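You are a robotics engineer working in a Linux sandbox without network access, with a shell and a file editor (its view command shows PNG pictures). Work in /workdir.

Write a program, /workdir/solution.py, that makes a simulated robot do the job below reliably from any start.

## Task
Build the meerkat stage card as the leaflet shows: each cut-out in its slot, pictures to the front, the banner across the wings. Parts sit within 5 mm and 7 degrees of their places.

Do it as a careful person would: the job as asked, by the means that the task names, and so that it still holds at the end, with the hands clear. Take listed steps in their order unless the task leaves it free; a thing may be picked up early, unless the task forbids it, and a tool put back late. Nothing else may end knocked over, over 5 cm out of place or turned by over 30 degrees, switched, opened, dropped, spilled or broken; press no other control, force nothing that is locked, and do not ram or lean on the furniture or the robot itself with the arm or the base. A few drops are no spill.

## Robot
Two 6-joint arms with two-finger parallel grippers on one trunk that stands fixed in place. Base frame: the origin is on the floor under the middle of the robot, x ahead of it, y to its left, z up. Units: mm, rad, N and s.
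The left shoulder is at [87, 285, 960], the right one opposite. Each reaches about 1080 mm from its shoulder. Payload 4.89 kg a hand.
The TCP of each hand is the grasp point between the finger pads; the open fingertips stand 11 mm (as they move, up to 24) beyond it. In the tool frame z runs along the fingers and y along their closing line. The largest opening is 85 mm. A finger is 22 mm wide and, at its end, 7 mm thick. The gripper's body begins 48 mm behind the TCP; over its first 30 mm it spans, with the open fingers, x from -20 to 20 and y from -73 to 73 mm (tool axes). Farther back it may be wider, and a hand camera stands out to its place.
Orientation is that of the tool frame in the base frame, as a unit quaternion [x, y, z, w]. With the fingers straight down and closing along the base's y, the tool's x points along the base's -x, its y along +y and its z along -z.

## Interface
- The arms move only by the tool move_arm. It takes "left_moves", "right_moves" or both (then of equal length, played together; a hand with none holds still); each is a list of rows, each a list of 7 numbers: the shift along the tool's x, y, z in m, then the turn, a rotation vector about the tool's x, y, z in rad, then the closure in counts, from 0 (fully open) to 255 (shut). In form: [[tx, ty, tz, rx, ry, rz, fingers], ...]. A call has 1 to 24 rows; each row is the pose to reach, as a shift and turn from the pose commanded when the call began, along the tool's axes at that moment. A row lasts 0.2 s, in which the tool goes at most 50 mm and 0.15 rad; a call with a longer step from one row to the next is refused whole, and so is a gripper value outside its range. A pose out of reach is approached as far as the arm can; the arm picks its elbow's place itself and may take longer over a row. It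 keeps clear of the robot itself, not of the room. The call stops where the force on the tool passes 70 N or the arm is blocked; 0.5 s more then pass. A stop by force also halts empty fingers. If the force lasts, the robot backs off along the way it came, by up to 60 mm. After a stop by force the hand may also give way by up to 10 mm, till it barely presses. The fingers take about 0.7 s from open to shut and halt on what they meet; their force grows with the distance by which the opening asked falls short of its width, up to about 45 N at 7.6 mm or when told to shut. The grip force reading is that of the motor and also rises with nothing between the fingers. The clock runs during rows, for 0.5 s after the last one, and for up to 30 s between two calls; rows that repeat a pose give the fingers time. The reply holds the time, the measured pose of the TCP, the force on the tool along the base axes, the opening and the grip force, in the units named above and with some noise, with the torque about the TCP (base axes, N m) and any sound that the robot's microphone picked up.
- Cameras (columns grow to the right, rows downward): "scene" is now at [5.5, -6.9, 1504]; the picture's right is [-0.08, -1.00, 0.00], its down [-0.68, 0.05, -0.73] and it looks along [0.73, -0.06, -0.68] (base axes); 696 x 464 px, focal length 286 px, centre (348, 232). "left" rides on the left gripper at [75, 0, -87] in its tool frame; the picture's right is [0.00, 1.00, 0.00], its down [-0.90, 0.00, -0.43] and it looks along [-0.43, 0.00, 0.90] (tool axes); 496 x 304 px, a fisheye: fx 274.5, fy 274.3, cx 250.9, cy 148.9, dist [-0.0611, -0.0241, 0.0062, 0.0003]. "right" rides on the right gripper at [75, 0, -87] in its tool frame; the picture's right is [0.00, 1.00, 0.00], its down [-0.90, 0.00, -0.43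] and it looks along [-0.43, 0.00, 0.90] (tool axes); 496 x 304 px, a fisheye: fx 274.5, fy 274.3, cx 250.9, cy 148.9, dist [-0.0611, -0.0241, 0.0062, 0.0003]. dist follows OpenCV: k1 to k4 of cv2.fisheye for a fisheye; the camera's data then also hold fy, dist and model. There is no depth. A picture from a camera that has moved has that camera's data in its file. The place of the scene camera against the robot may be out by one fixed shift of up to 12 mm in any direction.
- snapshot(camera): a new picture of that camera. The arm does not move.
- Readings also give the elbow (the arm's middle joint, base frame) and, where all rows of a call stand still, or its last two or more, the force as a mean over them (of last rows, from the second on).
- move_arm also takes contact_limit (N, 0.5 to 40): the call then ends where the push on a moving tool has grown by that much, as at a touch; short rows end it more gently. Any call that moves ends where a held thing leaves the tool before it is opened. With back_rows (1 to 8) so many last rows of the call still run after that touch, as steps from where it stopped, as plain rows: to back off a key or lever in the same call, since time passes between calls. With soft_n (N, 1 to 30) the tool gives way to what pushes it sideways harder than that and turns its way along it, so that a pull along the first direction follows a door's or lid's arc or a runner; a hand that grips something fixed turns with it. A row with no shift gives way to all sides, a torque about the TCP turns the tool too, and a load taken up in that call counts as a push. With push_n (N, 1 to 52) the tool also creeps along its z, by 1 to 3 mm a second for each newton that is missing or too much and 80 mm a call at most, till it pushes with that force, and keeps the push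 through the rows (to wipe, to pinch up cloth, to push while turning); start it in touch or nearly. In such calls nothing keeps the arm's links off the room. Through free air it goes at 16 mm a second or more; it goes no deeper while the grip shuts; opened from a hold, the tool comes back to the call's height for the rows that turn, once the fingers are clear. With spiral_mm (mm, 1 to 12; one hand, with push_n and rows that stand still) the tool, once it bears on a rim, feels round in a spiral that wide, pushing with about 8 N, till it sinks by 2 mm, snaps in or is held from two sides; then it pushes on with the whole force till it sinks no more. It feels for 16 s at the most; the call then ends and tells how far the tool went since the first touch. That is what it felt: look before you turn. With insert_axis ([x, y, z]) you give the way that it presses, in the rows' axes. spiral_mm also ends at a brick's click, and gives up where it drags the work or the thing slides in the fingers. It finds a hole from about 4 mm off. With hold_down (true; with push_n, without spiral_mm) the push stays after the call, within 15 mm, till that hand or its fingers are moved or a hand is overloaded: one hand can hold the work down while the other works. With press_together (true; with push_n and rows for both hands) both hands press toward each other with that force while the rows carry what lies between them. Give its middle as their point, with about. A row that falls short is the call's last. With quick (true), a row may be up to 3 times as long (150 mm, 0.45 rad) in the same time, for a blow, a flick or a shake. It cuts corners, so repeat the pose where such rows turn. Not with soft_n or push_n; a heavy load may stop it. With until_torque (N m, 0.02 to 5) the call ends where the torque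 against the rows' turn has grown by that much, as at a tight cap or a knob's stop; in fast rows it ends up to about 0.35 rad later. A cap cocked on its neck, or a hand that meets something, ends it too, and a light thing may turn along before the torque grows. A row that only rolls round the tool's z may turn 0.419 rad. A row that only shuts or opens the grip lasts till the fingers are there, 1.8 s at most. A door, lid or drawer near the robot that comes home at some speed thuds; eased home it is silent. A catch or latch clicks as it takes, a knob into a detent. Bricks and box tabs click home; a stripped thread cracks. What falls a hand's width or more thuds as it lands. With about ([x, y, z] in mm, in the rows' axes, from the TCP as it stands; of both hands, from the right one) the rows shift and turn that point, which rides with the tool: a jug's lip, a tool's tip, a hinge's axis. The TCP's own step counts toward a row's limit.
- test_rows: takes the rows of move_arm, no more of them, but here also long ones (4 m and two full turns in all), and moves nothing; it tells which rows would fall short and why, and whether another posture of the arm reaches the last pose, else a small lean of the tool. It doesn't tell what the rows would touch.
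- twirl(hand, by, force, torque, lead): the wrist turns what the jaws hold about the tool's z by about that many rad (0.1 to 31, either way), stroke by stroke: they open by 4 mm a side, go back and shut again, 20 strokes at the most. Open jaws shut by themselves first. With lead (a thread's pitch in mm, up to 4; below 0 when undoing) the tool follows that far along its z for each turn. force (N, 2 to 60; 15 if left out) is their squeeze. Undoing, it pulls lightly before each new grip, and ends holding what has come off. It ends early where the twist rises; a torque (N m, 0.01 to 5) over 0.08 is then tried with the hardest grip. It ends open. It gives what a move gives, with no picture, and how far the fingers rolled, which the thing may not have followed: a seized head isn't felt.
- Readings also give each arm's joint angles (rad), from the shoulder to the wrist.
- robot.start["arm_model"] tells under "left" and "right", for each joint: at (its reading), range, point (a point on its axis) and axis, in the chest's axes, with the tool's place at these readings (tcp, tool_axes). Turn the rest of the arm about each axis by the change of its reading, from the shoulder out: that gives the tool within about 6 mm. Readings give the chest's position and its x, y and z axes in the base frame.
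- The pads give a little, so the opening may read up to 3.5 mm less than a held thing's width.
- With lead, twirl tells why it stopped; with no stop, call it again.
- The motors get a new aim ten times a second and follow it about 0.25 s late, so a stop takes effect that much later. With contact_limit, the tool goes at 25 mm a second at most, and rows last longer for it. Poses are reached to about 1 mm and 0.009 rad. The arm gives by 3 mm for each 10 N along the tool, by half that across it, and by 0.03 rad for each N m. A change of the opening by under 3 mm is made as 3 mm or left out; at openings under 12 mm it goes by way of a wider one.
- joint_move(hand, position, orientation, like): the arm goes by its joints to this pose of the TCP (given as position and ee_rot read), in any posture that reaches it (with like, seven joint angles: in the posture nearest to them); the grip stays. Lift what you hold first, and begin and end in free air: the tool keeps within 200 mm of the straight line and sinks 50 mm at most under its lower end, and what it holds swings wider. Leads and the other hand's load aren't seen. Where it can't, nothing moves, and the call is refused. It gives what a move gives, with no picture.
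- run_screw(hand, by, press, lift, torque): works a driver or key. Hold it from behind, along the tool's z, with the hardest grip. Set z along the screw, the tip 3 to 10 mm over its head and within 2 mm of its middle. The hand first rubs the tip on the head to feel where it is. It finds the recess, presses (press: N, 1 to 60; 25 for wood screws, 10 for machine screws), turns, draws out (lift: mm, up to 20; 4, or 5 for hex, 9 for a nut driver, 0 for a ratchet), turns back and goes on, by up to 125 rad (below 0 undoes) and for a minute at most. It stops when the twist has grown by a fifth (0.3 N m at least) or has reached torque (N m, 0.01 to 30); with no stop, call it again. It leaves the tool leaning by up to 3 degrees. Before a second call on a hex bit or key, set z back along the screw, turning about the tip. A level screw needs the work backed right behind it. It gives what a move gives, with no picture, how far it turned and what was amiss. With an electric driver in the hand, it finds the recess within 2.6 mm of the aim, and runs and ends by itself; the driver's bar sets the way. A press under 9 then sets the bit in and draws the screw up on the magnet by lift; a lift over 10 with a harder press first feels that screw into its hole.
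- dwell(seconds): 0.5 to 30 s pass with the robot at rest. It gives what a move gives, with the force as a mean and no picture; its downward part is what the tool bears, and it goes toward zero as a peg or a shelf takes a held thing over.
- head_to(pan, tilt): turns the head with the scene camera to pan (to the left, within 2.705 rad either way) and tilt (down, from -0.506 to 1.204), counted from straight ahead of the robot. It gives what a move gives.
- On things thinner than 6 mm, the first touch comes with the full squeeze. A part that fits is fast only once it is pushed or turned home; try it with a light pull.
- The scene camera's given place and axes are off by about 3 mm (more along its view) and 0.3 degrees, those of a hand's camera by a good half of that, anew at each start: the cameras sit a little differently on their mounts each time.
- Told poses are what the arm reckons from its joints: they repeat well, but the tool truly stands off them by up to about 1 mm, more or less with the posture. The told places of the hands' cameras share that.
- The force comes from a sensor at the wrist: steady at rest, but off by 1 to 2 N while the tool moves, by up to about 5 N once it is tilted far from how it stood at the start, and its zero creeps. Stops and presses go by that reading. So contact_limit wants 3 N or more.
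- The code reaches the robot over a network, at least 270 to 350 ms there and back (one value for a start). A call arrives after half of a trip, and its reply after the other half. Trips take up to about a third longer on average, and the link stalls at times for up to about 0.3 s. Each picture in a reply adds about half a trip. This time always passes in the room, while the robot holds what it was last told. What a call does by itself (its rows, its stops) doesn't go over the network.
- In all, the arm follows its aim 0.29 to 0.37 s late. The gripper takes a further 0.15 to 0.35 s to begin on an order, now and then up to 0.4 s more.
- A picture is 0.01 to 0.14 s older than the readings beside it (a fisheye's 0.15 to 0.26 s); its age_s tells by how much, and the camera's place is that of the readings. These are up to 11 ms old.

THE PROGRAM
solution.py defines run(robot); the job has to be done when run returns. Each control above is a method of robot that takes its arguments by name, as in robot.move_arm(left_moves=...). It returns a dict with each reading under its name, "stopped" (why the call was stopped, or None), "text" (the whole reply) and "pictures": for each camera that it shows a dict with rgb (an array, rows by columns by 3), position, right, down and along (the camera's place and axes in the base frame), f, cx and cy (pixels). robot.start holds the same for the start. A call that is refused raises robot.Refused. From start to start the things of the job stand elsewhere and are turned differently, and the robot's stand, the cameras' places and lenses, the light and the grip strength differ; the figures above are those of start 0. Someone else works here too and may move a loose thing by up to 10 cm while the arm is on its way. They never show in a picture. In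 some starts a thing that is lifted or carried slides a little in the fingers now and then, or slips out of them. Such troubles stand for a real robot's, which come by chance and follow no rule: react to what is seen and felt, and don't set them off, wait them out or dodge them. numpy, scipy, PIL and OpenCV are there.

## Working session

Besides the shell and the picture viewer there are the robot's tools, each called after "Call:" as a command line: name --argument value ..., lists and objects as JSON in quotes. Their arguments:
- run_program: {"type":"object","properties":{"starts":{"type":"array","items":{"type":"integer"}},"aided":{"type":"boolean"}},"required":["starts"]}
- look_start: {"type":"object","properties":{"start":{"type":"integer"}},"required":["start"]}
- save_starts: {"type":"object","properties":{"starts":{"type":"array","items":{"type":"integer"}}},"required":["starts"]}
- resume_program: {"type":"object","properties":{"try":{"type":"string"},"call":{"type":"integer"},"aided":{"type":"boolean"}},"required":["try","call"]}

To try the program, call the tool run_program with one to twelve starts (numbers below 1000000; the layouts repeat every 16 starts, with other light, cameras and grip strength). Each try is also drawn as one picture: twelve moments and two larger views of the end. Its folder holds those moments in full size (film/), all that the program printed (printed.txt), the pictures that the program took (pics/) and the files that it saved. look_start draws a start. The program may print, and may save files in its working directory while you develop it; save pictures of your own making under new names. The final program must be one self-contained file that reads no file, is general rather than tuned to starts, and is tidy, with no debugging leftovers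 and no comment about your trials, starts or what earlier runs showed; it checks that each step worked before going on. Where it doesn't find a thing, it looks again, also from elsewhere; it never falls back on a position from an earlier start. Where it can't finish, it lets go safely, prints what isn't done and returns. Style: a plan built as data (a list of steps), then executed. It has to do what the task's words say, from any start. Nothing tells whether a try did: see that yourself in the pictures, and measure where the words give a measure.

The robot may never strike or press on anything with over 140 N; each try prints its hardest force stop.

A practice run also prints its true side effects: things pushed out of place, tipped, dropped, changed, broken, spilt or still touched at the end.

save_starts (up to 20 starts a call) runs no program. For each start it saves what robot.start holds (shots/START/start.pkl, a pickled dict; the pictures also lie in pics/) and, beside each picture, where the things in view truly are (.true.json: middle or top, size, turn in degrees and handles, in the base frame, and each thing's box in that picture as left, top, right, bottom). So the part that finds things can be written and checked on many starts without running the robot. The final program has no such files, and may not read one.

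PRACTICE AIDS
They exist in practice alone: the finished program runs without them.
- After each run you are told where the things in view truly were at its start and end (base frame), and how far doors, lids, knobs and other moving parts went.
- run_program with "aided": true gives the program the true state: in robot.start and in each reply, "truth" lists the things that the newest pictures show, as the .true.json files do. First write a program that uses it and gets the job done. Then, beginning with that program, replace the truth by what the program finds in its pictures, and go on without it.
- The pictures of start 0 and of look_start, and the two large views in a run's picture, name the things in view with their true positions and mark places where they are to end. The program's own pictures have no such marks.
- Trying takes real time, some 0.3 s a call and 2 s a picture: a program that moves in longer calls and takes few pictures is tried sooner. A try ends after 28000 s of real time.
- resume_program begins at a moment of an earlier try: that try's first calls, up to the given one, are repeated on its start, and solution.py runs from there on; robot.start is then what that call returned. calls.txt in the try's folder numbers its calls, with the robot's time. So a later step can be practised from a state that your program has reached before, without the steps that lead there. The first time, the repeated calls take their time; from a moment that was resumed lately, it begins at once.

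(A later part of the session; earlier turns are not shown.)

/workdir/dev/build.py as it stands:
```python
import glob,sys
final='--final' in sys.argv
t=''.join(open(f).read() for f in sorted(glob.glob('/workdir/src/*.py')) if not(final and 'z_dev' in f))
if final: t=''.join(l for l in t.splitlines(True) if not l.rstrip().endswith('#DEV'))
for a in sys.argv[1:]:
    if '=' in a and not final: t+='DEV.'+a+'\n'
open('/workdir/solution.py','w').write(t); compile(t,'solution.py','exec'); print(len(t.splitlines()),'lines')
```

Call:
run_program --starts '[300,301,302,303,304,305]'

```text
start 300: the program ran to its end; ended at 937 s after 345 calls; force stops 0; side effects: none; picture: runs/029_start300/film.png
truly, at the start (base frame, mm): sky panel middle [965.0, 275.0, 807.0], turned -90.0 degrees; sun cut-out middle [910.0, 235.0, 800.0], turned -90.0 degrees; high dune cut-out middle [855.0, -335.0, 777.0], turned -90.0 degrees; low dune cut-out middle [800.0, 230.0, 772.0], turned -90.0 degrees; tree cut-out middle [910.0, -240.0, 793.0], turned -90.0 degrees; termite mound cut-out middle [855.0, 275.0, 781.0], turned -90.0 degrees; trotting meerkat cut-out middle [800.0, 330.0, 777.0], turned -90.0 degrees; standing meerkat cut-out middle [855.0, 337.0, 790.0], turned -90.0 degrees; meerkat pup cut-out middle [745.0, 213.0, 771.0], turned -90.0 degrees; grass cut-out middle [745.0, 335.0, 762.0], turned -90.0 degrees; grass cut-out middle [855.0, -225.0, 762.0], turned -90.0 degrees; boulder cut-out middle [745.0, 275.0, 762.0], turned -90.0 degrees; aloe cut-out middle [855.0, 213.0, 768.0], turned -90.0 degrees; purple wing middle [910.0, 335.0, 811.0], turned -90.0 degrees; purple wing middle [910.0, -350.0, 811.0], turned -90.0 degrees; greeting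 banner middle [800.0, -295.0, 763.0], turned -90.0 degrees
truly, at the end (base frame, mm): sky panel middle [948.0, 0.0, 807.0], turned -90.0 degrees; sun cut-out middle [920.0, -47.0, 800.0], turned -90.0 degrees; high dune cut-out middle [892.0, 48.0, 777.0], turned -90.0 degrees; low dune cut-out middle [892.0, -48.0, 772.0], turned -90.0 degrees; tree cut-out middle [864.0, 58.0, 793.0], turned -90.0 degrees; termite mound cut-out middle [864.0, -68.0, 781.0], turned -90.0 degrees; trotting meerkat cut-out middle [836.0, 56.0, 777.0], turned -90.0 degrees; standing meerkat cut-out middle [836.0, 0.0, 790.0], turned -90.0 degrees; meerkat pup cut-out middle [836.0, -46.0, 771.0], turned -90.0 degrees; grass cut-out middle [806.0, 70.0, 762.0], turned -90.0 degrees; grass cut-out middle [806.0, -70.0, 762.0], turned -90.0 degrees; boulder cut-out middle [806.0, 24.0, 762.0], turned -90.0 degrees; aloe cut-out middle [806.0, -22.0, 768.0], turned -90.0 degrees; purple wing middle [806.0, 110.0, 811.0], turned 0.0 degrees; purple wing middle [806.0, -110.0, 811.0], turned -180.0 degrees; greeting banner middle [806.0, 0.0, 867.0], turned -90.0 degrees
The stage card is built.

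start 301: the program ran to its end; ended at 1359 s after 515 calls; force stops 0; side effects: none; picture: runs/029_start301/film.png
truly, at the start (base frame, mm): sky panel middle [965.0, 225.0, 807.0], turned -90.0 degrees; sun cut-out middle [910.0, 185.0, 800.0], turned -90.0 degrees; high dune cut-out middle [855.0, -385.0, 777.0], turned -90.0 degrees; low dune cut-out middle [800.0, 180.0, 772.0], turned -90.0 degrees; tree cut-out middle [910.0, -290.0, 793.0], turned -90.0 degrees; termite mound cut-out middle [855.0, 225.0, 781.0], turned -90.0 degrees; trotting meerkat cut-out middle [800.0, 280.0, 777.0], turned -90.0 degrees; standing meerkat cut-out middle [855.0, 287.0, 790.0], turned -90.0 degrees; meerkat pup cut-out middle [745.0, 163.0, 771.0], turned -90.0 degrees; grass cut-out middle [745.0, 285.0, 762.0], turned -90.0 degrees; grass cut-out middle [855.0, -275.0, 762.0], turned -90.0 degrees; boulder cut-out middle [745.0, 225.0, 762.0], turned -90.0 degrees; aloe cut-out middle [855.0, 163.0, 768.0], turned -90.0 degrees; purple wing middle [910.0, 285.0, 811.0], turned -90.0 degrees; purple wing middle [910.0, -400.0, 811.0], turned -90.0 degrees; greeting banner middle [800.0, -345.0, 763.0], turned -90.0 degrees
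truly, at the end (base frame, mm): sky panel middle [948.0, -50.0, 807.0], turned -90.0 degrees; sun cut-out middle [920.0, -98.0, 800.0], turned -90.0 degrees; high dune cut-out middle [892.0, -2.0, 777.0], turned -90.0 degrees; low dune cut-out middle [892.0, -98.0, 772.0], turned -90.0 degrees; tree cut-out middle [864.0, 7.0, 793.0], turned -89.0 degrees; termite mound cut-out middle [864.0, -118.0, 781.0], turned -90.0 degrees; trotting meerkat cut-out middle [836.0, 6.0, 777.0], turned -90.0 degrees; standing meerkat cut-out middle [836.0, -50.0, 790.0], turned -90.0 degrees; meerkat pup cut-out middle [836.0, -96.0, 771.0], turned -90.0 degrees; grass cut-out middle [806.0, 20.0, 762.0], turned -90.0 degrees; grass cut-out middle [806.0, -120.0, 762.0], turned -89.0 degrees; boulder cut-out middle [806.0, -27.0, 762.0], turned -90.0 degrees; aloe cut-out middle [806.0, -72.0, 768.0], turned -90.0 degrees; purple wing middle [807.0, 60.0, 811.0], turned 0.0 degrees; purple wing middle [806.0, -160.0, 811.0], turned -180.0 degrees; greeting banner middle [806.0, -50.0, 867.0], turned -90.0 degrees
set up the tree: the tree doesn't go into its slot
set up the boulder: the boulder slipped out of the fingers
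set up the boulder: the fingers missed the boulder
The stage card is built.

start 302: the program ran to its end; ended at 925 s after 382 calls; force stops 0; side effects: none; picture: runs/029_start302/film.png
truly, at the start (base frame, mm): sky panel middle [915.0, 275.0, 807.0], turned -90.0 degrees; sun cut-out middle [860.0, 235.0, 800.0], turned -90.0 degrees; high dune cut-out middle [805.0, -335.0, 777.0], turned -90.0 degrees; low dune cut-out middle [750.0, 230.0, 772.0], turned -90.0 degrees; tree cut-out middle [860.0, -240.0, 793.0], turned -90.0 degrees; termite mound cut-out middle [805.0, 275.0, 781.0], turned -90.0 degrees; trotting meerkat cut-out middle [750.0, 330.0, 777.0], turned -90.0 degrees; standing meerkat cut-out middle [805.0, 337.0, 790.0], turned -90.0 degrees; meerkat pup cut-out middle [695.0, 213.0, 771.0], turned -90.0 degrees; grass cut-out middle [695.0, 335.0, 762.0], turned -90.0 degrees; grass cut-out middle [805.0, -225.0, 762.0], turned -90.0 degrees; boulder cut-out middle [695.0, 275.0, 762.0], turned -90.0 degrees; aloe cut-out middle [805.0, 213.0, 768.0], turned -90.0 degrees; purple wing middle [860.0, 335.0, 811.0], turned -90.0 degrees; purple wing middle [860.0, -350.0, 811.0], turned -90.0 degrees; greeting banner middle [750.0, -295.0, 763.0], turned -90.0 degrees
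truly, at the end (base frame, mm): sky panel middle [898.0, 0.0, 807.0], turned -90.0 degrees; sun cut-out middle [870.0, -48.0, 800.0], turned -90.0 degrees; high dune cut-out middle [842.0, 48.0, 777.0], turned -90.0 degrees; low dune cut-out middle [842.0, -48.0, 772.0], turned -90.0 degrees; tree cut-out middle [814.0, 58.0, 793.0], turned -90.0 degrees; termite mound cut-out middle [814.0, -68.0, 781.0], turned -90.0 degrees; trotting meerkat cut-out middle [786.0, 56.0, 777.0], turned -90.0 degrees; standing meerkat cut-out middle [786.0, 0.0, 790.0], turned -90.0 degrees; meerkat pup cut-out middle [786.0, -46.0, 771.0], turned -90.0 degrees; grass cut-out middle [756.0, 70.0, 762.0], turned -90.0 degrees; grass cut-out middle [756.0, -70.0, 762.0], turned -90.0 degrees; boulder cut-out middle [756.0, 24.0, 762.0], turned -90.0 degrees; aloe cut-out middle [756.0, -22.0, 768.0], turned -90.0 degrees; purple wing middle [755.0, 110.0, 811.0], turned 0.0 degrees; purple wing middle [756.0, -110.0, 811.0], turned 180.0 degrees; greeting banner middle [755.0, 0.0, 867.0], turned -90.0 degrees
The stage card is built.

start 303: the program ran to its end; ended at 1029 s after 399 calls; force stops 0; side effects: none; picture: runs/029_start303/film.png
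truly, at the start (base frame, mm): sky panel middle [915.0, 275.0, 807.0], turned -90.0 degrees; sun cut-out middle [860.0, 235.0, 800.0], turned -90.0 degrees; high dune cut-out middle [805.0, -335.0, 777.0], turned -90.0 degrees; low dune cut-out middle [750.0, 230.0, 772.0], turned -90.0 degrees; tree cut-out middle [860.0, -240.0, 793.0], turned -90.0 degrees; termite mound cut-out middle [805.0, 275.0, 781.0], turned -90.0 degrees; trotting meerkat cut-out middle [750.0, 330.0, 777.0], turned -90.0 degrees; standing meerkat cut-out middle [805.0, 337.0, 790.0], turned -90.0 degrees; meerkat pup cut-out middle [695.0, 213.0, 771.0], turned -90.0 degrees; grass cut-out middle [695.0, 335.0, 762.0], turned -90.0 degrees; grass cut-out middle [805.0, -225.0, 762.0], turned -90.0 degrees; boulder cut-out middle [695.0, 275.0, 762.0], turned -90.0 degrees; aloe cut-out middle [805.0, 213.0, 768.0], turned -90.0 degrees; purple wing middle [860.0, 335.0, 811.0], turned -90.0 degrees; purple wing middle [860.0, -350.0, 811.0], turned -90.0 degrees; greeting banner middle [750.0, -295.0, 763.0], turned -90.0 degrees
truly, at the end (base frame, mm): sky panel middle [898.0, 0.0, 807.0], turned -90.0 degrees; sun cut-out middle [870.0, -48.0, 800.0], turned -90.0 degrees; high dune cut-out middle [842.0, 48.0, 777.0], turned -90.0 degrees; low dune cut-out middle [842.0, -48.0, 772.0], turned -90.0 degrees; tree cut-out middle [814.0, 58.0, 793.0], turned -90.0 degrees; termite mound cut-out middle [814.0, -67.0, 781.0], turned -90.0 degrees; trotting meerkat cut-out middle [786.0, 56.0, 777.0], turned -90.0 degrees; standing meerkat cut-out middle [786.0, 0.0, 790.0], turned -90.0 degrees; meerkat pup cut-out middle [786.0, -46.0, 771.0], turned -90.0 degrees; grass cut-out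 middle [756.0, 70.0, 762.0], turned -90.0 degrees; grass cut-out middle [756.0, -70.0, 762.0], turned -89.0 degrees; boulder cut-out middle [756.0, 24.0, 762.0], turned -90.0 degrees; aloe cut-out middle [756.0, -22.0, 768.0], turned -90.0 degrees; purple wing middle [756.0, 110.0, 811.0], turned 0.0 degrees; purple wing middle [757.0, -110.0, 811.0], turned -180.0 degrees; greeting banner middle [756.0, 1.0, 867.0], turned -90.0 degrees
set up the grass: the grass slipped out of the fingers
set up the grass: the grass slipped out of the fingers
set up the banner: the banner can't be made out in the fingers
The stage card is built.

start 304: the program ran to its end; ended at 1152 s after 444 calls; force stops 0; side effects: none; picture: runs/029_start304/film.png
truly, at the start (base frame, mm): sky panel middle [915.0, 275.0, 807.0], turned -90.0 degrees; sun cut-out middle [860.0, 235.0, 800.0], turned -90.0 degrees; high dune cut-out middle [805.0, -335.0, 777.0], turned -90.0 degrees; low dune cut-out middle [750.0, 230.0, 772.0], turned -90.0 degrees; tree cut-out middle [860.0, -240.0, 793.0], turned -90.0 degrees; termite mound cut-out middle [805.0, 275.0, 781.0], turned -90.0 degrees; trotting meerkat cut-out middle [750.0, 330.0, 777.0], turned -90.0 degrees; standing meerkat cut-out middle [805.0, 337.0, 790.0], turned -90.0 degrees; meerkat pup cut-out middle [695.0, 213.0, 771.0], turned -90.0 degrees; grass cut-out middle [695.0, 335.0, 762.0], turned -90.0 degrees; grass cut-out middle [805.0, -225.0, 762.0], turned -90.0 degrees; boulder cut-out middle [695.0, 275.0, 762.0], turned -90.0 degrees; aloe cut-out middle [805.0, 213.0, 768.0], turned -90.0 degrees; purple wing middle [860.0, 335.0, 811.0], turned -90.0 degrees; purple wing middle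 [860.0, -350.0, 811.0], turned -90.0 degrees; greeting banner middle [750.0, -295.0, 763.0], turned -90.0 degrees
truly, at the end (base frame, mm): sky panel middle [898.0, 0.0, 807.0], turned -90.0 degrees; sun cut-out middle [870.0, -48.0, 800.0], turned -90.0 degrees; high dune cut-out middle [842.0, 48.0, 777.0], turned -90.0 degrees; low dune cut-out middle [842.0, -48.0, 772.0], turned -90.0 degrees; tree cut-out middle [814.0, 58.0, 793.0], turned -90.0 degrees; termite mound cut-out middle [814.0, -67.0, 781.0], turned -90.0 degrees; trotting meerkat cut-out middle [786.0, 56.0, 777.0], turned -89.0 degrees; standing meerkat cut-out middle [786.0, 0.0, 790.0], turned -90.0 degrees; meerkat pup cut-out middle [786.0, -46.0, 771.0], turned -90.0 degrees; grass cut-out middle [756.0, 70.0, 762.0], turned -90.0 degrees; grass cut-out middle [756.0, -70.0, 762.0], turned -90.0 degrees; boulder cut-out middle [756.0, 24.0, 762.0], turned -90.0 degrees; aloe cut-out middle [756.0, -23.0, 768.0], turned -90.0 degrees; purple wing middle [756.0, 110.0, 811.0], turned 0.0 degrees; purple wing middle [755.0, -110.0, 811.0], turned 180.0 degrees; greeting banner middle [756.0, 0.0, 867.0], turned -90.0 degrees
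set up the termite mound: the termite mound slipped out of the fingers
set up the tree: the tree slipped out of the fingers
set up the grass: the grass slipped out of the fingers
set up the wing: the wing slipped out of the fingers
The stage card is built.

start 305: the program ran to its end; ended at 908 s after 350 calls; force stops 0; side effects: none; picture: runs/029_start305/film.png
truly, at the start (base frame, mm): sky panel middle [915.0, 275.0, 807.0], turned -90.0 degrees; sun cut-out middle [860.0, 235.0, 800.0], turned -90.0 degrees; high dune cut-out middle [805.0, -335.0, 777.0], turned -90.0 degrees; low dune cut-out middle [750.0, 230.0, 772.0], turned -90.0 degrees; tree cut-out middle [860.0, -240.0, 793.0], turned -90.0 degrees; termite mound cut-out middle [805.0, 275.0, 781.0], turned -90.0 degrees; trotting meerkat cut-out middle [750.0, 330.0, 777.0], turned -90.0 degrees; standing meerkat cut-out middle [805.0, 337.0, 790.0], turned -90.0 degrees; meerkat pup cut-out middle [695.0, 213.0, 771.0], turned -90.0 degrees; grass cut-out middle [695.0, 335.0, 762.0], turned -90.0 degrees; grass cut-out middle [805.0, -225.0, 762.0], turned -90.0 degrees; boulder cut-out middle [695.0, 275.0, 762.0], turned -90.0 degrees; aloe cut-out middle [805.0, 213.0, 768.0], turned -90.0 degrees; purple wing middle [860.0, 335.0, 811.0], turned -90.0 degrees; purple wing middle [860.0, -350.0, 811.0], turned -90.0 degrees; greeting banner middle [750.0, -295.0, 763.0], turned -90.0 degrees
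truly, at the end (base frame, mm): sky panel middle [898.0, 0.0, 807.0], turned -90.0 degrees; sun cut-out middle [870.0, -48.0, 800.0], turned -90.0 degrees; high dune cut-out middle [842.0, 48.0, 777.0], turned -90.0 degrees; low dune cut-out middle [842.0, -48.0, 772.0], turned -90.0 degrees; tree cut-out middle [814.0, 57.0, 793.0], turned -90.0 degrees; termite mound cut-out middle [814.0, -68.0, 781.0], turned -90.0 degrees; trotting meerkat cut-out middle [786.0, 56.0, 777.0], turned -90.0 degrees; standing meerkat cut-out middle [786.0, 0.0, 790.0], turned -90.0 degrees; meerkat pup cut-out middle [786.0, -46.0, 771.0], turned -90.0 degrees; grass cut-out middle [756.0, 70.0, 762.0], turned -90.0 degrees; grass cut-out middle [756.0, -70.0, 762.0], turned -90.0 degrees; boulder cut-out middle [756.0, 24.0, 762.0], turned -90.0 degrees; aloe cut-out middle [756.0, -22.0, 768.0], turned -90.0 degrees; purple wing middle [756.0, 110.0, 811.0], turned 0.0 degrees; purple wing middle [756.0, -109.0, 811.0], turned 180.0 degrees; greeting banner middle [756.0, 1.0, 867.0], turned -90.0 degrees
set up the aloe: the aloe slipped out of the fingers
The stage card is built.
```

View /workdir/runs/029_start304/film.png

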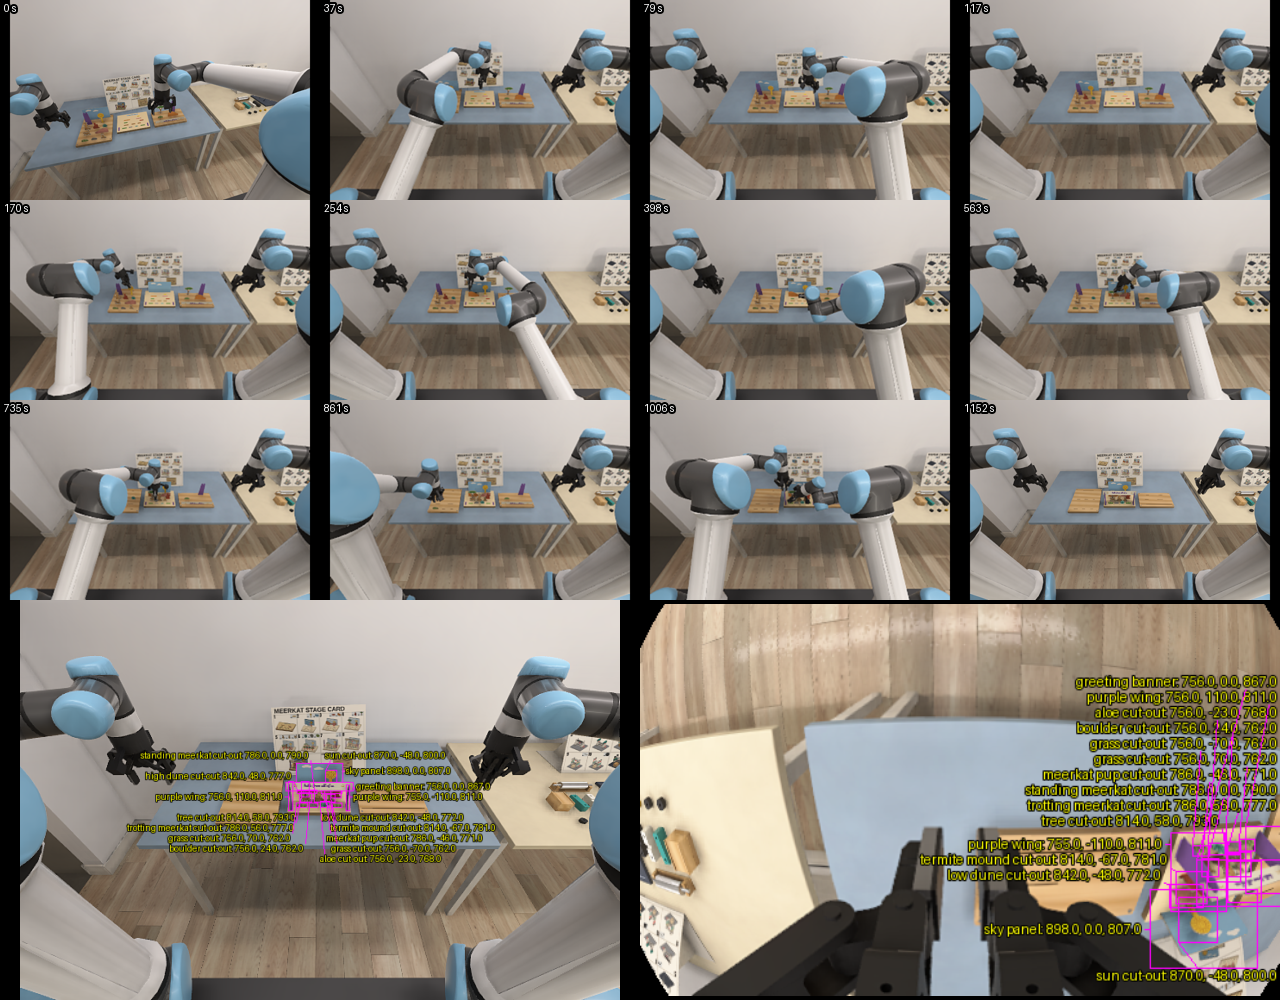

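```bash
cd /workdir; cp solution.py dev/final_029.py; cp -r src dev/src_bak6; grep -v -E "move_arm$|snapshot$" runs/029_start304/calls.txt | head -20; for d in runs/0{14,15,17,18,19,2}*; do n=$(grep -c "slipped" $d/printed.txt); s=$(grep -c sabotage $d/dev.txt 2>/dev/null); echo -n "$(basename $d | sed 's/_start/:/'):$((n-${s:-0})) "; done
```

```text
3 6.7 s head_to
4 8.1 s dwell
014:0:0 014:13:0 014:4:0 014:6:0 015:0:0 015:4:0 015:6:2 017:40:0 017:41:0 017:43:0 017:45:0 018:48:1 018:52:0 018:54:0 019:56:0 019:57:1 019:58:0 019:61:0 020:64:-3 020:69:0 020:70:0 020:73:0 021:65:0 021:69:1 021:70:0 021:73:0 022:80:0 022:84:-2 022:86:0 022:89:0 023:100:1 023:101:0 023:102:1 023:105:1 024:103:-1 024:107:1 024:109:0 024:96:0 025:208:-1 025:209:-1 025:212:-1 025:213:-1 025:214:-1 025:217:0 026:208:1 026:212:1 026:214:0 026:217:0 027:208:0 027:212:0 027:214:0 027:219:0 028:224:0 028:229:2 028:235:0 028:238:0 029:300:0 029:301:1 029:302:0 029:303:2 029:304:4 029:305:1 
```

```bash
cd /workdir && python3 dev/build.py
```

```text
1920 lines
```

Call:
run_program --starts '[304,301]' --aided true

```text
start 304: the program ran to its end; ended at 902 s after 346 calls; force stops 0; side effects: none; picture: runs/030_start304/film.png
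truly, at the start (base frame, mm): sky panel middle [915.0, 275.0, 807.0], turned -90.0 degrees; sun cut-out middle [860.0, 235.0, 800.0], turned -90.0 degrees; high dune cut-out middle [805.0, -335.0, 777.0], turned -90.0 degrees; low dune cut-out middle [750.0, 230.0, 772.0], turned -90.0 degrees; tree cut-out middle [860.0, -240.0, 793.0], turned -90.0 degrees; termite mound cut-out middle [805.0, 275.0, 781.0], turned -90.0 degrees; trotting meerkat cut-out middle [750.0, 330.0, 777.0], turned -90.0 degrees; standing meerkat cut-out middle [805.0, 337.0, 790.0], turned -90.0 degrees; meerkat pup cut-out middle [695.0, 213.0, 771.0], turned -90.0 degrees; grass cut-out middle [695.0, 335.0, 762.0], turned -90.0 degrees; grass cut-out middle [805.0, -225.0, 762.0], turned -90.0 degrees; boulder cut-out middle [695.0, 275.0, 762.0], turned -90.0 degrees; aloe cut-out middle [805.0, 213.0, 768.0], turned -90.0 degrees; purple wing middle [860.0, 335.0, 811.0], turned -90.0 degrees; purple wing middle [860.0, -350.0, 811.0], turned -90.0 degrees; greeting banner middle [750.0, -295.0, 763.0], turned -90.0 degrees
truly, at the end (base frame, mm): sky panel middle [898.0, 0.0, 807.0], turned -90.0 degrees; sun cut-out middle [870.0, -48.0, 800.0], turned -90.0 degrees; high dune cut-out middle [842.0, 48.0, 777.0], turned -90.0 degrees; low dune cut-out middle [842.0, -48.0, 772.0], turned -90.0 degrees; tree cut-out middle [814.0, 57.0, 793.0], turned -90.0 degrees; termite mound cut-out middle [814.0, -67.0, 781.0], turned -90.0 degrees; trotting meerkat cut-out middle [786.0, 56.0, 777.0], turned -90.0 degrees; standing meerkat cut-out middle [786.0, 0.0, 790.0], turned -90.0 degrees; meerkat pup cut-out middle [786.0, -46.0, 771.0], turned -90.0 degrees; grass cut-out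 middle [756.0, 70.0, 762.0], turned -90.0 degrees; grass cut-out middle [756.0, -70.0, 762.0], turned -90.0 degrees; boulder cut-out middle [756.0, 24.0, 762.0], turned -90.0 degrees; aloe cut-out middle [756.0, -22.0, 768.0], turned -90.0 degrees; purple wing middle [756.0, 110.0, 811.0], turned 0.0 degrees; purple wing middle [755.0, -110.0, 811.0], turned 180.0 degrees; greeting banner middle [755.0, 0.0, 867.0], turned -90.0 degrees
The stage card is built.

start 301: the program ran to its end; ended at 1111 s after 411 calls; force stops 0; side effects: none; picture: runs/030_start301/film.png
truly, at the start (base frame, mm): sky panel middle [965.0, 225.0, 807.0], turned -90.0 degrees; sun cut-out middle [910.0, 185.0, 800.0], turned -90.0 degrees; high dune cut-out middle [855.0, -385.0, 777.0], turned -90.0 degrees; low dune cut-out middle [800.0, 180.0, 772.0], turned -90.0 degrees; tree cut-out middle [910.0, -290.0, 793.0], turned -90.0 degrees; termite mound cut-out middle [855.0, 225.0, 781.0], turned -90.0 degrees; trotting meerkat cut-out middle [800.0, 280.0, 777.0], turned -90.0 degrees; standing meerkat cut-out middle [855.0, 287.0, 790.0], turned -90.0 degrees; meerkat pup cut-out middle [745.0, 163.0, 771.0], turned -90.0 degrees; grass cut-out middle [745.0, 285.0, 762.0], turned -90.0 degrees; grass cut-out middle [855.0, -275.0, 762.0], turned -90.0 degrees; boulder cut-out middle [745.0, 225.0, 762.0], turned -90.0 degrees; aloe cut-out middle [855.0, 163.0, 768.0], turned -90.0 degrees; purple wing middle [910.0, 285.0, 811.0], turned -90.0 degrees; purple wing middle [910.0, -400.0, 811.0], turned -90.0 degrees; greeting banner middle [800.0, -345.0, 763.0], turned -90.0 degrees
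truly, at the end (base frame, mm): sky panel middle [948.0, -50.0, 807.0], turned -90.0 degrees; sun cut-out middle [920.0, -98.0, 800.0], turned -90.0 degrees; high dune cut-out middle [892.0, -2.0, 777.0], turned -90.0 degrees; low dune cut-out middle [892.0, -98.0, 772.0], turned -90.0 degrees; tree cut-out middle [864.0, 8.0, 793.0], turned -90.0 degrees; termite mound cut-out middle [864.0, -117.0, 781.0], turned -90.0 degrees; trotting meerkat cut-out middle [836.0, 6.0, 777.0], turned -90.0 degrees; standing meerkat cut-out middle [836.0, -50.0, 790.0], turned -90.0 degrees; meerkat pup cut-out middle [836.0, -96.0, 771.0], turned -90.0 degrees; grass cut-out middle [806.0, 20.0, 762.0], turned -90.0 degrees; grass cut-out middle [806.0, -120.0, 762.0], turned -89.0 degrees; boulder cut-out middle [806.0, -26.0, 762.0], turned -90.0 degrees; aloe cut-out middle [806.0, -72.0, 768.0], turned -90.0 degrees; purple wing middle [806.0, 60.0, 811.0], turned 0.0 degrees; purple wing middle [807.0, -160.0, 811.0], turned -180.0 degrees; greeting banner middle [806.0, -50.0, 867.0], turned -90.0 degrees
set up the wing: the wing slipped out of the fingers
The stage card is built.
```

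```bash
cd /workdir && python3 dev/res.py 030_start301 all | cut -c1-420; grep -B5 -A2 "TROUBLE" runs/030_start301/dev.txt | cut -c1-260; python3 dev/build.py --final; cmp solution.py dev/final_029.py && echo same
```

```text
# 030_start301 [406 1101s 
  sky: <51 take l 60> (1.0 -1 2 5) v1 (0.93 0 0 -6)
  sun: <67 take l 40> <73 pass r -40> (0.25 -1 -18 27) (0.84 -1 -21 35) <76 pass r -60> (0.88 0 -1 1) (0.76 -0 1 -0) v14 v14 v0 (0.96 -0 0 2)
  high dune: <102 take r -40> <108 pass l 50> (0.95 -1 0 1) (0.99 0 -1 -3) v0 (0.67 0 -0 -7)
  low dune: <128 take r -40> (0.97 1 -0 -2) v14 v-0 (0.92 0 -0 8)
  termite m: <148 take r -50> (0.68 0 1 6) v14 v13 v1 (0.76 -0 -1 4)
  tree: <168 take r -10> (0.79 -1 0 -18) v14 v1 (0.82 0 0 -1)
  trotting : <188 take r -50> (0.81 -0 1 4) v12 v1 (0.9 0 0 -5)
  meerkat p: <206 take l 20> (0.97 -1 -0 -5) v0 (0.91 -0 0 4)
  standing : <223 take l 30> (0.99 -1 1 -5) v0 (1.0 0 -0 6)
  boulder: <239 take l 0> (0.76 -0 1 -51) v11 v2 (0.93 -0 -0 9)
  aloe: <256 take r -40> (0.86 0 -0 10) v14 v0 (0.83 0 -0 6)
  grass: <276 take l 10> (0.87 -1 1 -7) v7 v1 (0.8 0 -1 49) <295 take r 0> (0.92 -0 0 19) v1 (0.7 0 -0 -6)
  wing: <313 take l 0> **320 T:wing slipped out of the fingers (0.0 -6 0 225) (0.0 2 -12 40) **334 guess 0.88 0.97 [824 231 759] [-0. 0. 1.] **346 guess 0.88 0.97 [823 231 759] [ 0. 0. -1.] **346 true [[[824, 233, 759], -75, 90], [[910, -400, 811], -90, 0]] **346 rescue width 38 tip 0 fingers [-0. -0. -1.] tips [ 0. 50 0.26] <346 take l 180> <352 pass r 10> (0.99 0 0 12) (0.86 0 1 -9) v1 (0.76 -1 -3 -5) <370 take r 0
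  banner: <390 take r 0> (0.8 -2 0 -6) v-0 (0.89 0 -1 1)
      mv l 24 [909.7 282.  912.1] err [ 0.1  0.5  0.4 -3.2  1.2  1.2] f [-0.1  0.4  0.2] gap 12.9  
      mv l 9 [909.6 281.7 881.5] err [-0.   0.2 -0.2 -1.7 -0.2  1.2] f [0.  0.7 0.6] gap 12.9 {'contact_limit': 8} 
      mv l 1 [909.5 281.5 881.6] err [-0.1 -0.2  0.1  8.5 -0.  -0. ] f [0.2 0.8 0.5] gap 2.7  
      mv l 7 [909.2 281.3 911.6] err [-0.3 -0.2  0.   0.   0.   0. ] f [ 0.3  0.2 -0.5] gap 2.7  
      mv l 15 [859.5 173.9 912. ] err [  53.4  116.    -0.1    4.3   -1.9 -813.4] f [0.4 1.  0. ] gap 0.0  stopped in row 7 (left hand): the held thing left the tool; the commanded pose is now the 
[320 861s] TROUBLE the wing slipped out of the fingers
      mv l 5 [859.6 173.7 961.7] err [ 0.1 -0.2 -0.3 -3.7  1.6 -0.8] f [0.  0.3 0. ] gap 0.0  
      mv l 12 [761.6 231.5 918.1] err [-0.4  0.5  1.  -0.8  2.2  3.9] f [ 1.3  1.  -1.9] gap 0.0  
1837 lines
same
```

Call:
run_program --starts '[306,307,308,309,310,311]'

```text
start 306: the program ran to its end; ended at 892 s after 348 calls; force stops 0; side effects: none; picture: runs/031_start306/film.png
truly, at the start (base frame, mm): sky panel middle [915.0, 275.0, 807.0], turned -90.0 degrees; sun cut-out middle [860.0, 235.0, 800.0], turned -90.0 degrees; high dune cut-out middle [805.0, -335.0, 777.0], turned -90.0 degrees; low dune cut-out middle [750.0, 230.0, 772.0], turned -90.0 degrees; tree cut-out middle [860.0, -240.0, 793.0], turned -90.0 degrees; termite mound cut-out middle [805.0, 275.0, 781.0], turned -90.0 degrees; trotting meerkat cut-out middle [750.0, 330.0, 777.0], turned -90.0 degrees; standing meerkat cut-out middle [805.0, 337.0, 790.0], turned -90.0 degrees; meerkat pup cut-out middle [695.0, 213.0, 771.0], turned -90.0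 degrees; grass cut-out middle [695.0, 335.0, 762.0], turned -90.0 degrees; grass cut-out middle [805.0, -225.0, 762.0], turned -90.0 degrees; boulder cut-out middle [695.0, 275.0, 762.0], turned -90.0 degrees; aloe cut-out middle [805.0, 213.0, 768.0], turned -90.0 degrees; purple wing middle [860.0, 335.0, 811.0], turned -90.0 degrees; purple wing middle [860.0, -350.0, 811.0], turned -90.0 degrees; greeting banner middle [750.0, -295.0, 763.0], turned -90.0 degrees
truly, at the end (base frame, mm): sky panel middle [898.0, 0.0, 807.0], turned -90.0 degrees; sun cut-out middle [870.0, -47.0, 800.0], turned -90.0 degrees; high dune cut-out middle [842.0, 48.0, 777.0], turned -90.0 degrees; low dune cut-out middle [842.0, -48.0, 772.0], turned -90.0 degrees; tree cut-out middle [814.0, 58.0, 793.0], turned -90.0 degrees; termite mound cut-out middle [814.0, -67.0, 781.0], turned -90.0 degrees; trotting meerkat cut-out middle [786.0, 56.0, 777.0], turned -90.0 degrees; standing meerkat cut-out middle [786.0, 0.0, 790.0], turned -90.0 degrees; meerkat pup cut-out middle [786.0, -46.0, 771.0], turned -90.0 degrees; grass cut-out middle [756.0, 70.0, 762.0], turned -90.0 degrees; grass cut-out middle [756.0, -70.0, 762.0], turned -90.0 degrees; boulder cut-out middle [756.0, 24.0, 762.0], turned -90.0 degrees; aloe cut-out middle [756.0, -22.0, 768.0], turned -90.0 degrees; purple wing middle [755.0, 110.0, 811.0], turned 0.0 degrees; purple wing middle [756.0, -110.0, 811.0], turned -180.0 degrees; greeting banner middle [755.0, 0.0, 867.0], turned -90.0 degrees
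The stage card is built.

start 307: the program ran to its end; ended at 1080 s after 419 calls; force stops 0; side effects: none; picture: runs/031_start307/film.png
truly, at the start (base frame, mm): sky panel middle [915.0, 275.0, 807.0], turned -90.0 degrees; sun cut-out middle [860.0, 235.0, 800.0], turned -90.0 degrees; high dune cut-out middle [805.0, -335.0, 777.0], turned -90.0 degrees; low dune cut-out middle [750.0, 230.0, 772.0], turned -90.0 degrees; tree cut-out middle [860.0, -240.0, 793.0], turned -90.0 degrees; termite mound cut-out middle [805.0, 275.0, 781.0], turned -90.0 degrees; trotting meerkat cut-out middle [750.0, 330.0, 777.0], turned -90.0 degrees; standing meerkat cut-out middle [805.0, 337.0, 790.0], turned -90.0 degrees; meerkat pup cut-out middle [695.0, 213.0, 771.0], turned -90.0 degrees; grass cut-out middle [695.0, 335.0, 762.0], turned -90.0 degrees; grass cut-out middle [805.0, -225.0, 762.0], turned -90.0 degrees; boulder cut-out middle [695.0, 275.0, 762.0], turned -90.0 degrees; aloe cut-out middle [805.0, 213.0, 768.0], turned -90.0 degrees; purple wing middle [860.0, 335.0, 811.0], turned -90.0 degrees; purple wing middle [860.0, -350.0, 811.0], turned -90.0 degrees; greeting banner middle [750.0, -295.0, 763.0], turned -90.0 degrees
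truly, at the end (base frame, mm): sky panel middle [900.0, 0.0, 807.0], turned -90.0 degrees; sun cut-out middle [870.0, -48.0, 800.0], turned -90.0 degrees; high dune cut-out middle [842.0, 48.0, 777.0], turned -90.0 degrees; low dune cut-out middle [842.0, -48.0, 772.0], turned -90.0 degrees; tree cut-out middle [814.0, 58.0, 793.0], turned -90.0 degrees; termite mound cut-out middle [814.0, -68.0, 781.0], turned -90.0 degrees; trotting meerkat cut-out middle [786.0, 56.0, 777.0], turned -90.0 degrees; standing meerkat cut-out middle [786.0, 0.0, 790.0], turned -90.0 degrees; meerkat pup cut-out middle [786.0, -46.0, 771.0], turned -90.0 degrees; grass cut-out middle [756.0, 70.0, 762.0], turned -90.0 degrees; grass cut-out middle [756.0, -70.0, 762.0], turned -90.0 degrees; boulder cut-out middle [756.0, 24.0, 762.0], turned -90.0 degrees; aloe cut-out middle [756.0, -22.0, 768.0], turned -90.0 degrees; purple wing middle [755.0, 110.0, 811.0], turned 0.0 degrees; purple wing middle [755.0, -110.0, 811.0], turned -180.0 degrees; greeting banner middle [755.0, -1.0, 867.0], turned -90.0 degrees
set up the low dune: the low dune has shifted in the fingers
set up the trotting meerkat: the trotting meerkat slipped out of the fingers
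set up the grass: the grass slipped out of the fingers
The stage card is built.

start 308: the program ran to its end; ended at 1288 s after 495 calls; force stops 0; side effects: none; picture: runs/031_start308/film.png
truly, at the start (base frame, mm): sky panel middle [965.0, 325.0, 807.0], turned -90.0 degrees; sun cut-out middle [910.0, 285.0, 800.0], turned -90.0 degrees; high dune cut-out middle [855.0, -285.0, 777.0], turned -90.0 degrees; low dune cut-out middle [800.0, 280.0, 772.0], turned -90.0 degrees; tree cut-out middle [910.0, -190.0, 793.0], turned -90.0 degrees; termite mound cut-out middle [855.0, 325.0, 781.0], turned -90.0 degrees; trotting meerkat cut-out middle [800.0, 380.0, 777.0], turned -90.0 degrees; standing meerkat cut-out middle [855.0, 387.0, 790.0], turned -90.0 degrees; meerkat pup cut-out middle [745.0, 263.0, 771.0], turned -90.0 degrees; grass cut-out middle [745.0, 385.0, 762.0], turned -90.0 degrees; grass cut-out middle [855.0, -175.0, 762.0], turned -90.0 degrees; boulder cut-out middle [745.0, 325.0, 762.0], turned -90.0 degrees; aloe cut-out middle [855.0, 263.0, 768.0], turned -90.0 degrees; purple wing middle [910.0, 385.0, 811.0], turned -90.0 degrees; purple wing middle [910.0, -300.0, 811.0], turned -90.0 degrees; greeting banner middle [800.0, -245.0, 763.0], turned -90.0 degrees
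truly, at the end (base frame, mm): sky panel middle [948.0, 50.0, 807.0], turned -90.0 degrees; sun cut-out middle [920.0, 2.0, 800.0], turned -90.0 degrees; high dune cut-out middle [892.0, 98.0, 777.0], turned -90.0 degrees; low dune cut-out middle [892.0, 2.0, 772.0], turned -90.0 degrees; tree cut-out middle [864.0, 108.0, 793.0], turned -90.0 degrees; termite mound cut-out middle [864.0, -18.0, 781.0], turned -90.0 degrees; trotting meerkat cut-out middle [836.0, 106.0, 777.0], turned -90.0 degrees; standing meerkat cut-out middle [836.0, 50.0, 790.0], turned -90.0 degrees; meerkat pup cut-out middle [836.0, 4.0, 771.0], turned -90.0 degrees; grass cut-out middle [806.0, 120.0, 762.0], turned -90.0 degrees; grass cut-out middle [806.0, -20.0, 762.0], turned -90.0 degrees; boulder cut-out middle [806.0, 74.0, 762.0], turned -90.0 degrees; aloe cut-out middle [806.0, 28.0, 768.0], turned -90.0 degrees; purple wing middle [806.0, 161.0, 811.0], turned 0.0 degrees; purple wing middle [805.0, -60.0, 811.0], turned -180.0 degrees; greeting banner middle [806.0, 51.0, 867.0], turned -90.0 degrees
set up the aloe: the left arm did not get through: it fell short
set up the banner: the banner slipped out of the fingers
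set up the banner: the fingers missed the banner
set up the banner: the banner can neither be gripped nor slid where it lies
The stage card is built.

start 309: the program ran to its end; ended at 874 s after 328 calls; force stops 0; side effects: none; picture: runs/031_start309/film.png
truly, at the start (base frame, mm): sky panel middle [915.0, 325.0, 807.0], turned -90.0 degrees; sun cut-out middle [860.0, 285.0, 800.0], turned -90.0 degrees; high dune cut-out middle [805.0, -285.0, 777.0], turned -90.0 degrees; low dune cut-out middle [750.0, 280.0, 772.0], turned -90.0 degrees; tree cut-out middle [860.0, -190.0, 793.0], turned -90.0 degrees; termite mound cut-out middle [805.0, 325.0, 781.0], turned -90.0 degrees; trotting meerkat cut-out middle [750.0, 380.0, 777.0], turned -90.0 degrees; standing meerkat cut-out middle [805.0, 387.0, 790.0], turned -90.0 degrees; meerkat pup cut-out middle [695.0, 263.0, 771.0], turned -90.0 degrees; grass cut-out middle [695.0, 385.0, 762.0], turned -90.0 degrees; grass cut-out middle [805.0, -175.0, 762.0], turned -90.0 degrees; boulder cut-out middle [695.0, 325.0, 762.0], turned -90.0 degrees; aloe cut-out middle [805.0, 263.0, 768.0], turned -90.0 degrees; purple wing middle [860.0, 385.0, 811.0], turned -90.0 degrees; purple wing middle [860.0, -300.0, 811.0], turned -90.0 degrees; greeting banner middle [750.0, -245.0, 763.0], turned -90.0 degrees
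truly, at the end (base frame, mm): sky panel middle [898.0, 50.0, 807.0], turned -90.0 degrees; sun cut-out middle [870.0, 2.0, 800.0], turned -90.0 degrees; high dune cut-out middle [842.0, 98.0, 777.0], turned -90.0 degrees; low dune cut-out middle [842.0, 2.0, 772.0], turned -90.0 degrees; tree cut-out middle [814.0, 108.0, 793.0], turned -90.0 degrees; termite mound cut-out middle [814.0, -18.0, 781.0], turned -90.0 degrees; trotting meerkat cut-out middle [786.0, 106.0, 777.0], turned -89.0 degrees; standing meerkat cut-out middle [786.0, 50.0, 790.0], turned -90.0 degrees; meerkat pup cut-out middle [786.0, 4.0, 771.0], turned -90.0 degrees; grass cut-out middle [756.0, 120.0, 762.0], turned -90.0 degrees; grass cut-out middle [756.0, -20.0, 762.0], turned -90.0 degrees; boulder cut-out middle [756.0, 74.0, 762.0], turned -90.0 degrees; aloe cut-out middle [756.0, 28.0, 768.0], turned -90.0 degrees; purple wing middle [757.0, 160.0, 811.0], turned 0.0 degrees; purple wing middle [757.0, -60.0, 811.0], turned 180.0 degrees; greeting banner middle [757.0, 50.0, 867.0], turned -90.0 degrees
The stage card is built.

start 310: the program ran to its end; ended at 1225 s after 459 calls; force stops 0; side effects: none; picture: runs/031_start310/film.png
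truly, at the start (base frame, mm): sky panel middle [915.0, 225.0, 807.0], turned -90.0 degrees; sun cut-out middle [860.0, 185.0, 800.0], turned -90.0 degrees; high dune cut-out middle [805.0, -385.0, 777.0], turned -90.0 degrees; low dune cut-out middle [750.0, 180.0, 772.0], turned -90.0 degrees; tree cut-out middle [860.0, -290.0, 793.0], turned -90.0 degrees; termite mound cut-out middle [805.0, 225.0, 781.0], turned -90.0 degrees; trotting meerkat cut-out middle [750.0, 280.0, 777.0], turned -90.0 degrees; standing meerkat cut-out middle [805.0, 287.0, 790.0], turned -90.0 degrees; meerkat pup cut-out middle [695.0, 163.0, 771.0], turned -90.0 degrees; grass cut-out middle [695.0, 285.0, 762.0], turned -90.0 degrees; grass cut-out middle [805.0, -275.0, 762.0], turned -90.0 degrees; boulder cut-out middle [695.0, 225.0, 762.0], turned -90.0 degrees; aloe cut-out middle [805.0, 163.0, 768.0], turned -90.0 degrees; purple wing middle [860.0, 285.0, 811.0], turned -90.0 degrees; purple wing middle [860.0, -400.0, 811.0], turned -90.0 degrees; greeting banner middle [750.0, -345.0, 763.0], turned -90.0 degrees
truly, at the end (base frame, mm): sky panel middle [900.0, -50.0, 807.0], turned -90.0 degrees; sun cut-out middle [870.0, -98.0, 800.0], turned -90.0 degrees; high dune cut-out middle [842.0, -2.0, 777.0], turned -90.0 degrees; low dune cut-out middle [842.0, -98.0, 772.0], turned -90.0 degrees; tree cut-out middle [814.0, 7.0, 793.0], turned -90.0 degrees; termite mound cut-out middle [814.0, -117.0, 781.0], turned -90.0 degrees; trotting meerkat cut-out middle [786.0, 6.0, 777.0], turned -89.0 degrees; standing meerkat cut-out middle [786.0, -50.0, 790.0], turned -90.0 degrees; meerkat pup cut-out middle [786.0, -96.0, 771.0], turned -90.0 degrees; grass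 cut-out middle [756.0, 20.0, 762.0], turned -90.0 degrees; grass cut-out middle [756.0, -120.0, 762.0], turned -90.0 degrees; boulder cut-out middle [756.0, -27.0, 762.0], turned -90.0 degrees; aloe cut-out middle [756.0, -72.0, 768.0], turned -90.0 degrees; purple wing middle [757.0, 61.0, 811.0], turned -180.0 degrees; purple wing middle [757.0, -160.0, 811.0], turned 180.0 degrees; greeting banner middle [757.0, -49.0, 867.0], turned -90.0 degrees
set up the wing: the wing slipped out of the fingers
set up the wing: the left arm did not get through: stopped in row 4 (left hand): the held thing left the tool; the commanded pose is now the measured one
set up the wing: the wing slipped out of the fingers
The stage card is built.

start 311: the program ran to its end; ended at 880 s after 344 calls; force stops 0; side effects: none; picture: runs/031_start311/film.png
truly, at the start (base frame, mm): sky panel middle [915.0, 325.0, 807.0], turned -90.0 degrees; sun cut-out middle [860.0, 285.0, 800.0], turned -90.0 degrees; high dune cut-out middle [805.0, -285.0, 777.0], turned -90.0 degrees; low dune cut-out middle [750.0, 280.0, 772.0], turned -90.0 degrees; tree cut-out middle [860.0, -190.0, 793.0], turned -90.0 degrees; termite mound cut-out middle [805.0, 325.0, 781.0], turned -90.0 degrees; trotting meerkat cut-out middle [750.0, 380.0, 777.0], turned -90.0 degrees; standing meerkat cut-out middle [805.0, 387.0, 790.0], turned -90.0 degrees; meerkat pup cut-out middle [695.0, 263.0, 771.0], turned -90.0 degrees; grass cut-out middle [695.0, 385.0, 762.0], turned -90.0 degrees; grass cut-out middle [805.0, -175.0, 762.0], turned -90.0 degrees; boulder cut-out middle [695.0, 325.0, 762.0], turned -90.0 degrees; aloe cut-out middle [805.0, 263.0, 768.0], turned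 -90.0 degrees; purple wing middle [860.0, 385.0, 811.0], turned -90.0 degrees; purple wing middle [860.0, -300.0, 811.0], turned -90.0 degrees; greeting banner middle [750.0, -245.0, 763.0], turned -90.0 degrees
truly, at the end (base frame, mm): sky panel middle [898.0, 50.0, 807.0], turned -90.0 degrees; sun cut-out middle [870.0, 2.0, 800.0], turned -90.0 degrees; high dune cut-out middle [842.0, 98.0, 777.0], turned -90.0 degrees; low dune cut-out middle [842.0, 2.0, 772.0], turned -90.0 degrees; tree cut-out middle [814.0, 108.0, 793.0], turned -90.0 degrees; termite mound cut-out middle [814.0, -17.0, 781.0], turned -90.0 degrees; trotting meerkat cut-out middle [786.0, 106.0, 777.0], turned -89.0 degrees; standing meerkat cut-out middle [786.0, 50.0, 790.0], turned -90.0 degrees; meerkat pup cut-out middle [786.0, 4.0, 771.0], turned -90.0 degrees; grass cut-out middle [756.0, 120.0, 762.0], turned -90.0 degrees; grass cut-out middle [756.0, -20.0, 762.0], turned -90.0 degrees; boulder cut-out middle [756.0, 74.0, 762.0], turned -90.0 degrees; aloe cut-out middle [756.0, 28.0, 768.0], turned -90.0 degrees; purple wing middle [756.0, 160.0, 811.0], turned 0.0 degrees; purple wing middle [756.0, -60.0, 811.0], turned -180.0 degrees; greeting banner middle [756.0, 50.0, 867.0], turned -90.0 degrees
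The stage card is built.
```

```bash
cd /workdir; ls runs/031_start308/pics | grep png | tail -62 | tr '\n' ' '; cat runs/031_start308/printed.txt
```

```text
286_right.png 291_right.png 302_left.png 303_right.png 309_right.png 321_left.png 322_right.png 329_left.png 330_right.png 335_right.png 345_left.png 346_right.png 351_right.png 363_right.png 364_left.png 369_left.png 382_left.png 383_right.png 391_right.png 402_right.png 403_left.png 421_left.png 433_right.png 435_right.png 437_right.png 439_right.png 441_right.png 443_right.png 455_left.png 457_left.png 459_left.png 461_left.png 463_left.png 465_left.png 468_right.png 470_right.png 472_right.png 475_right.png 477_right.png 479_right.png 482_left.png 484_left.png 486_left.png 488_left.png 491_left.png 493_left.png 496_right.png 498_right.png 500_right.png 502_right.png 504_right.png 506_right.png 508_right.png 510_right.png 513_right.png 515_right.png 517_right.png 519_right.png 529_right.png 540_left.png 541_right.png 551_right.png set up the aloe: the left arm did not get through: it fell short
set up the banner: the banner slipped out of the fingers
set up the banner: the fingers missed the banner
set up the banner: the banner can neither be gripped nor slid where it lies
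The stage card is built.
```

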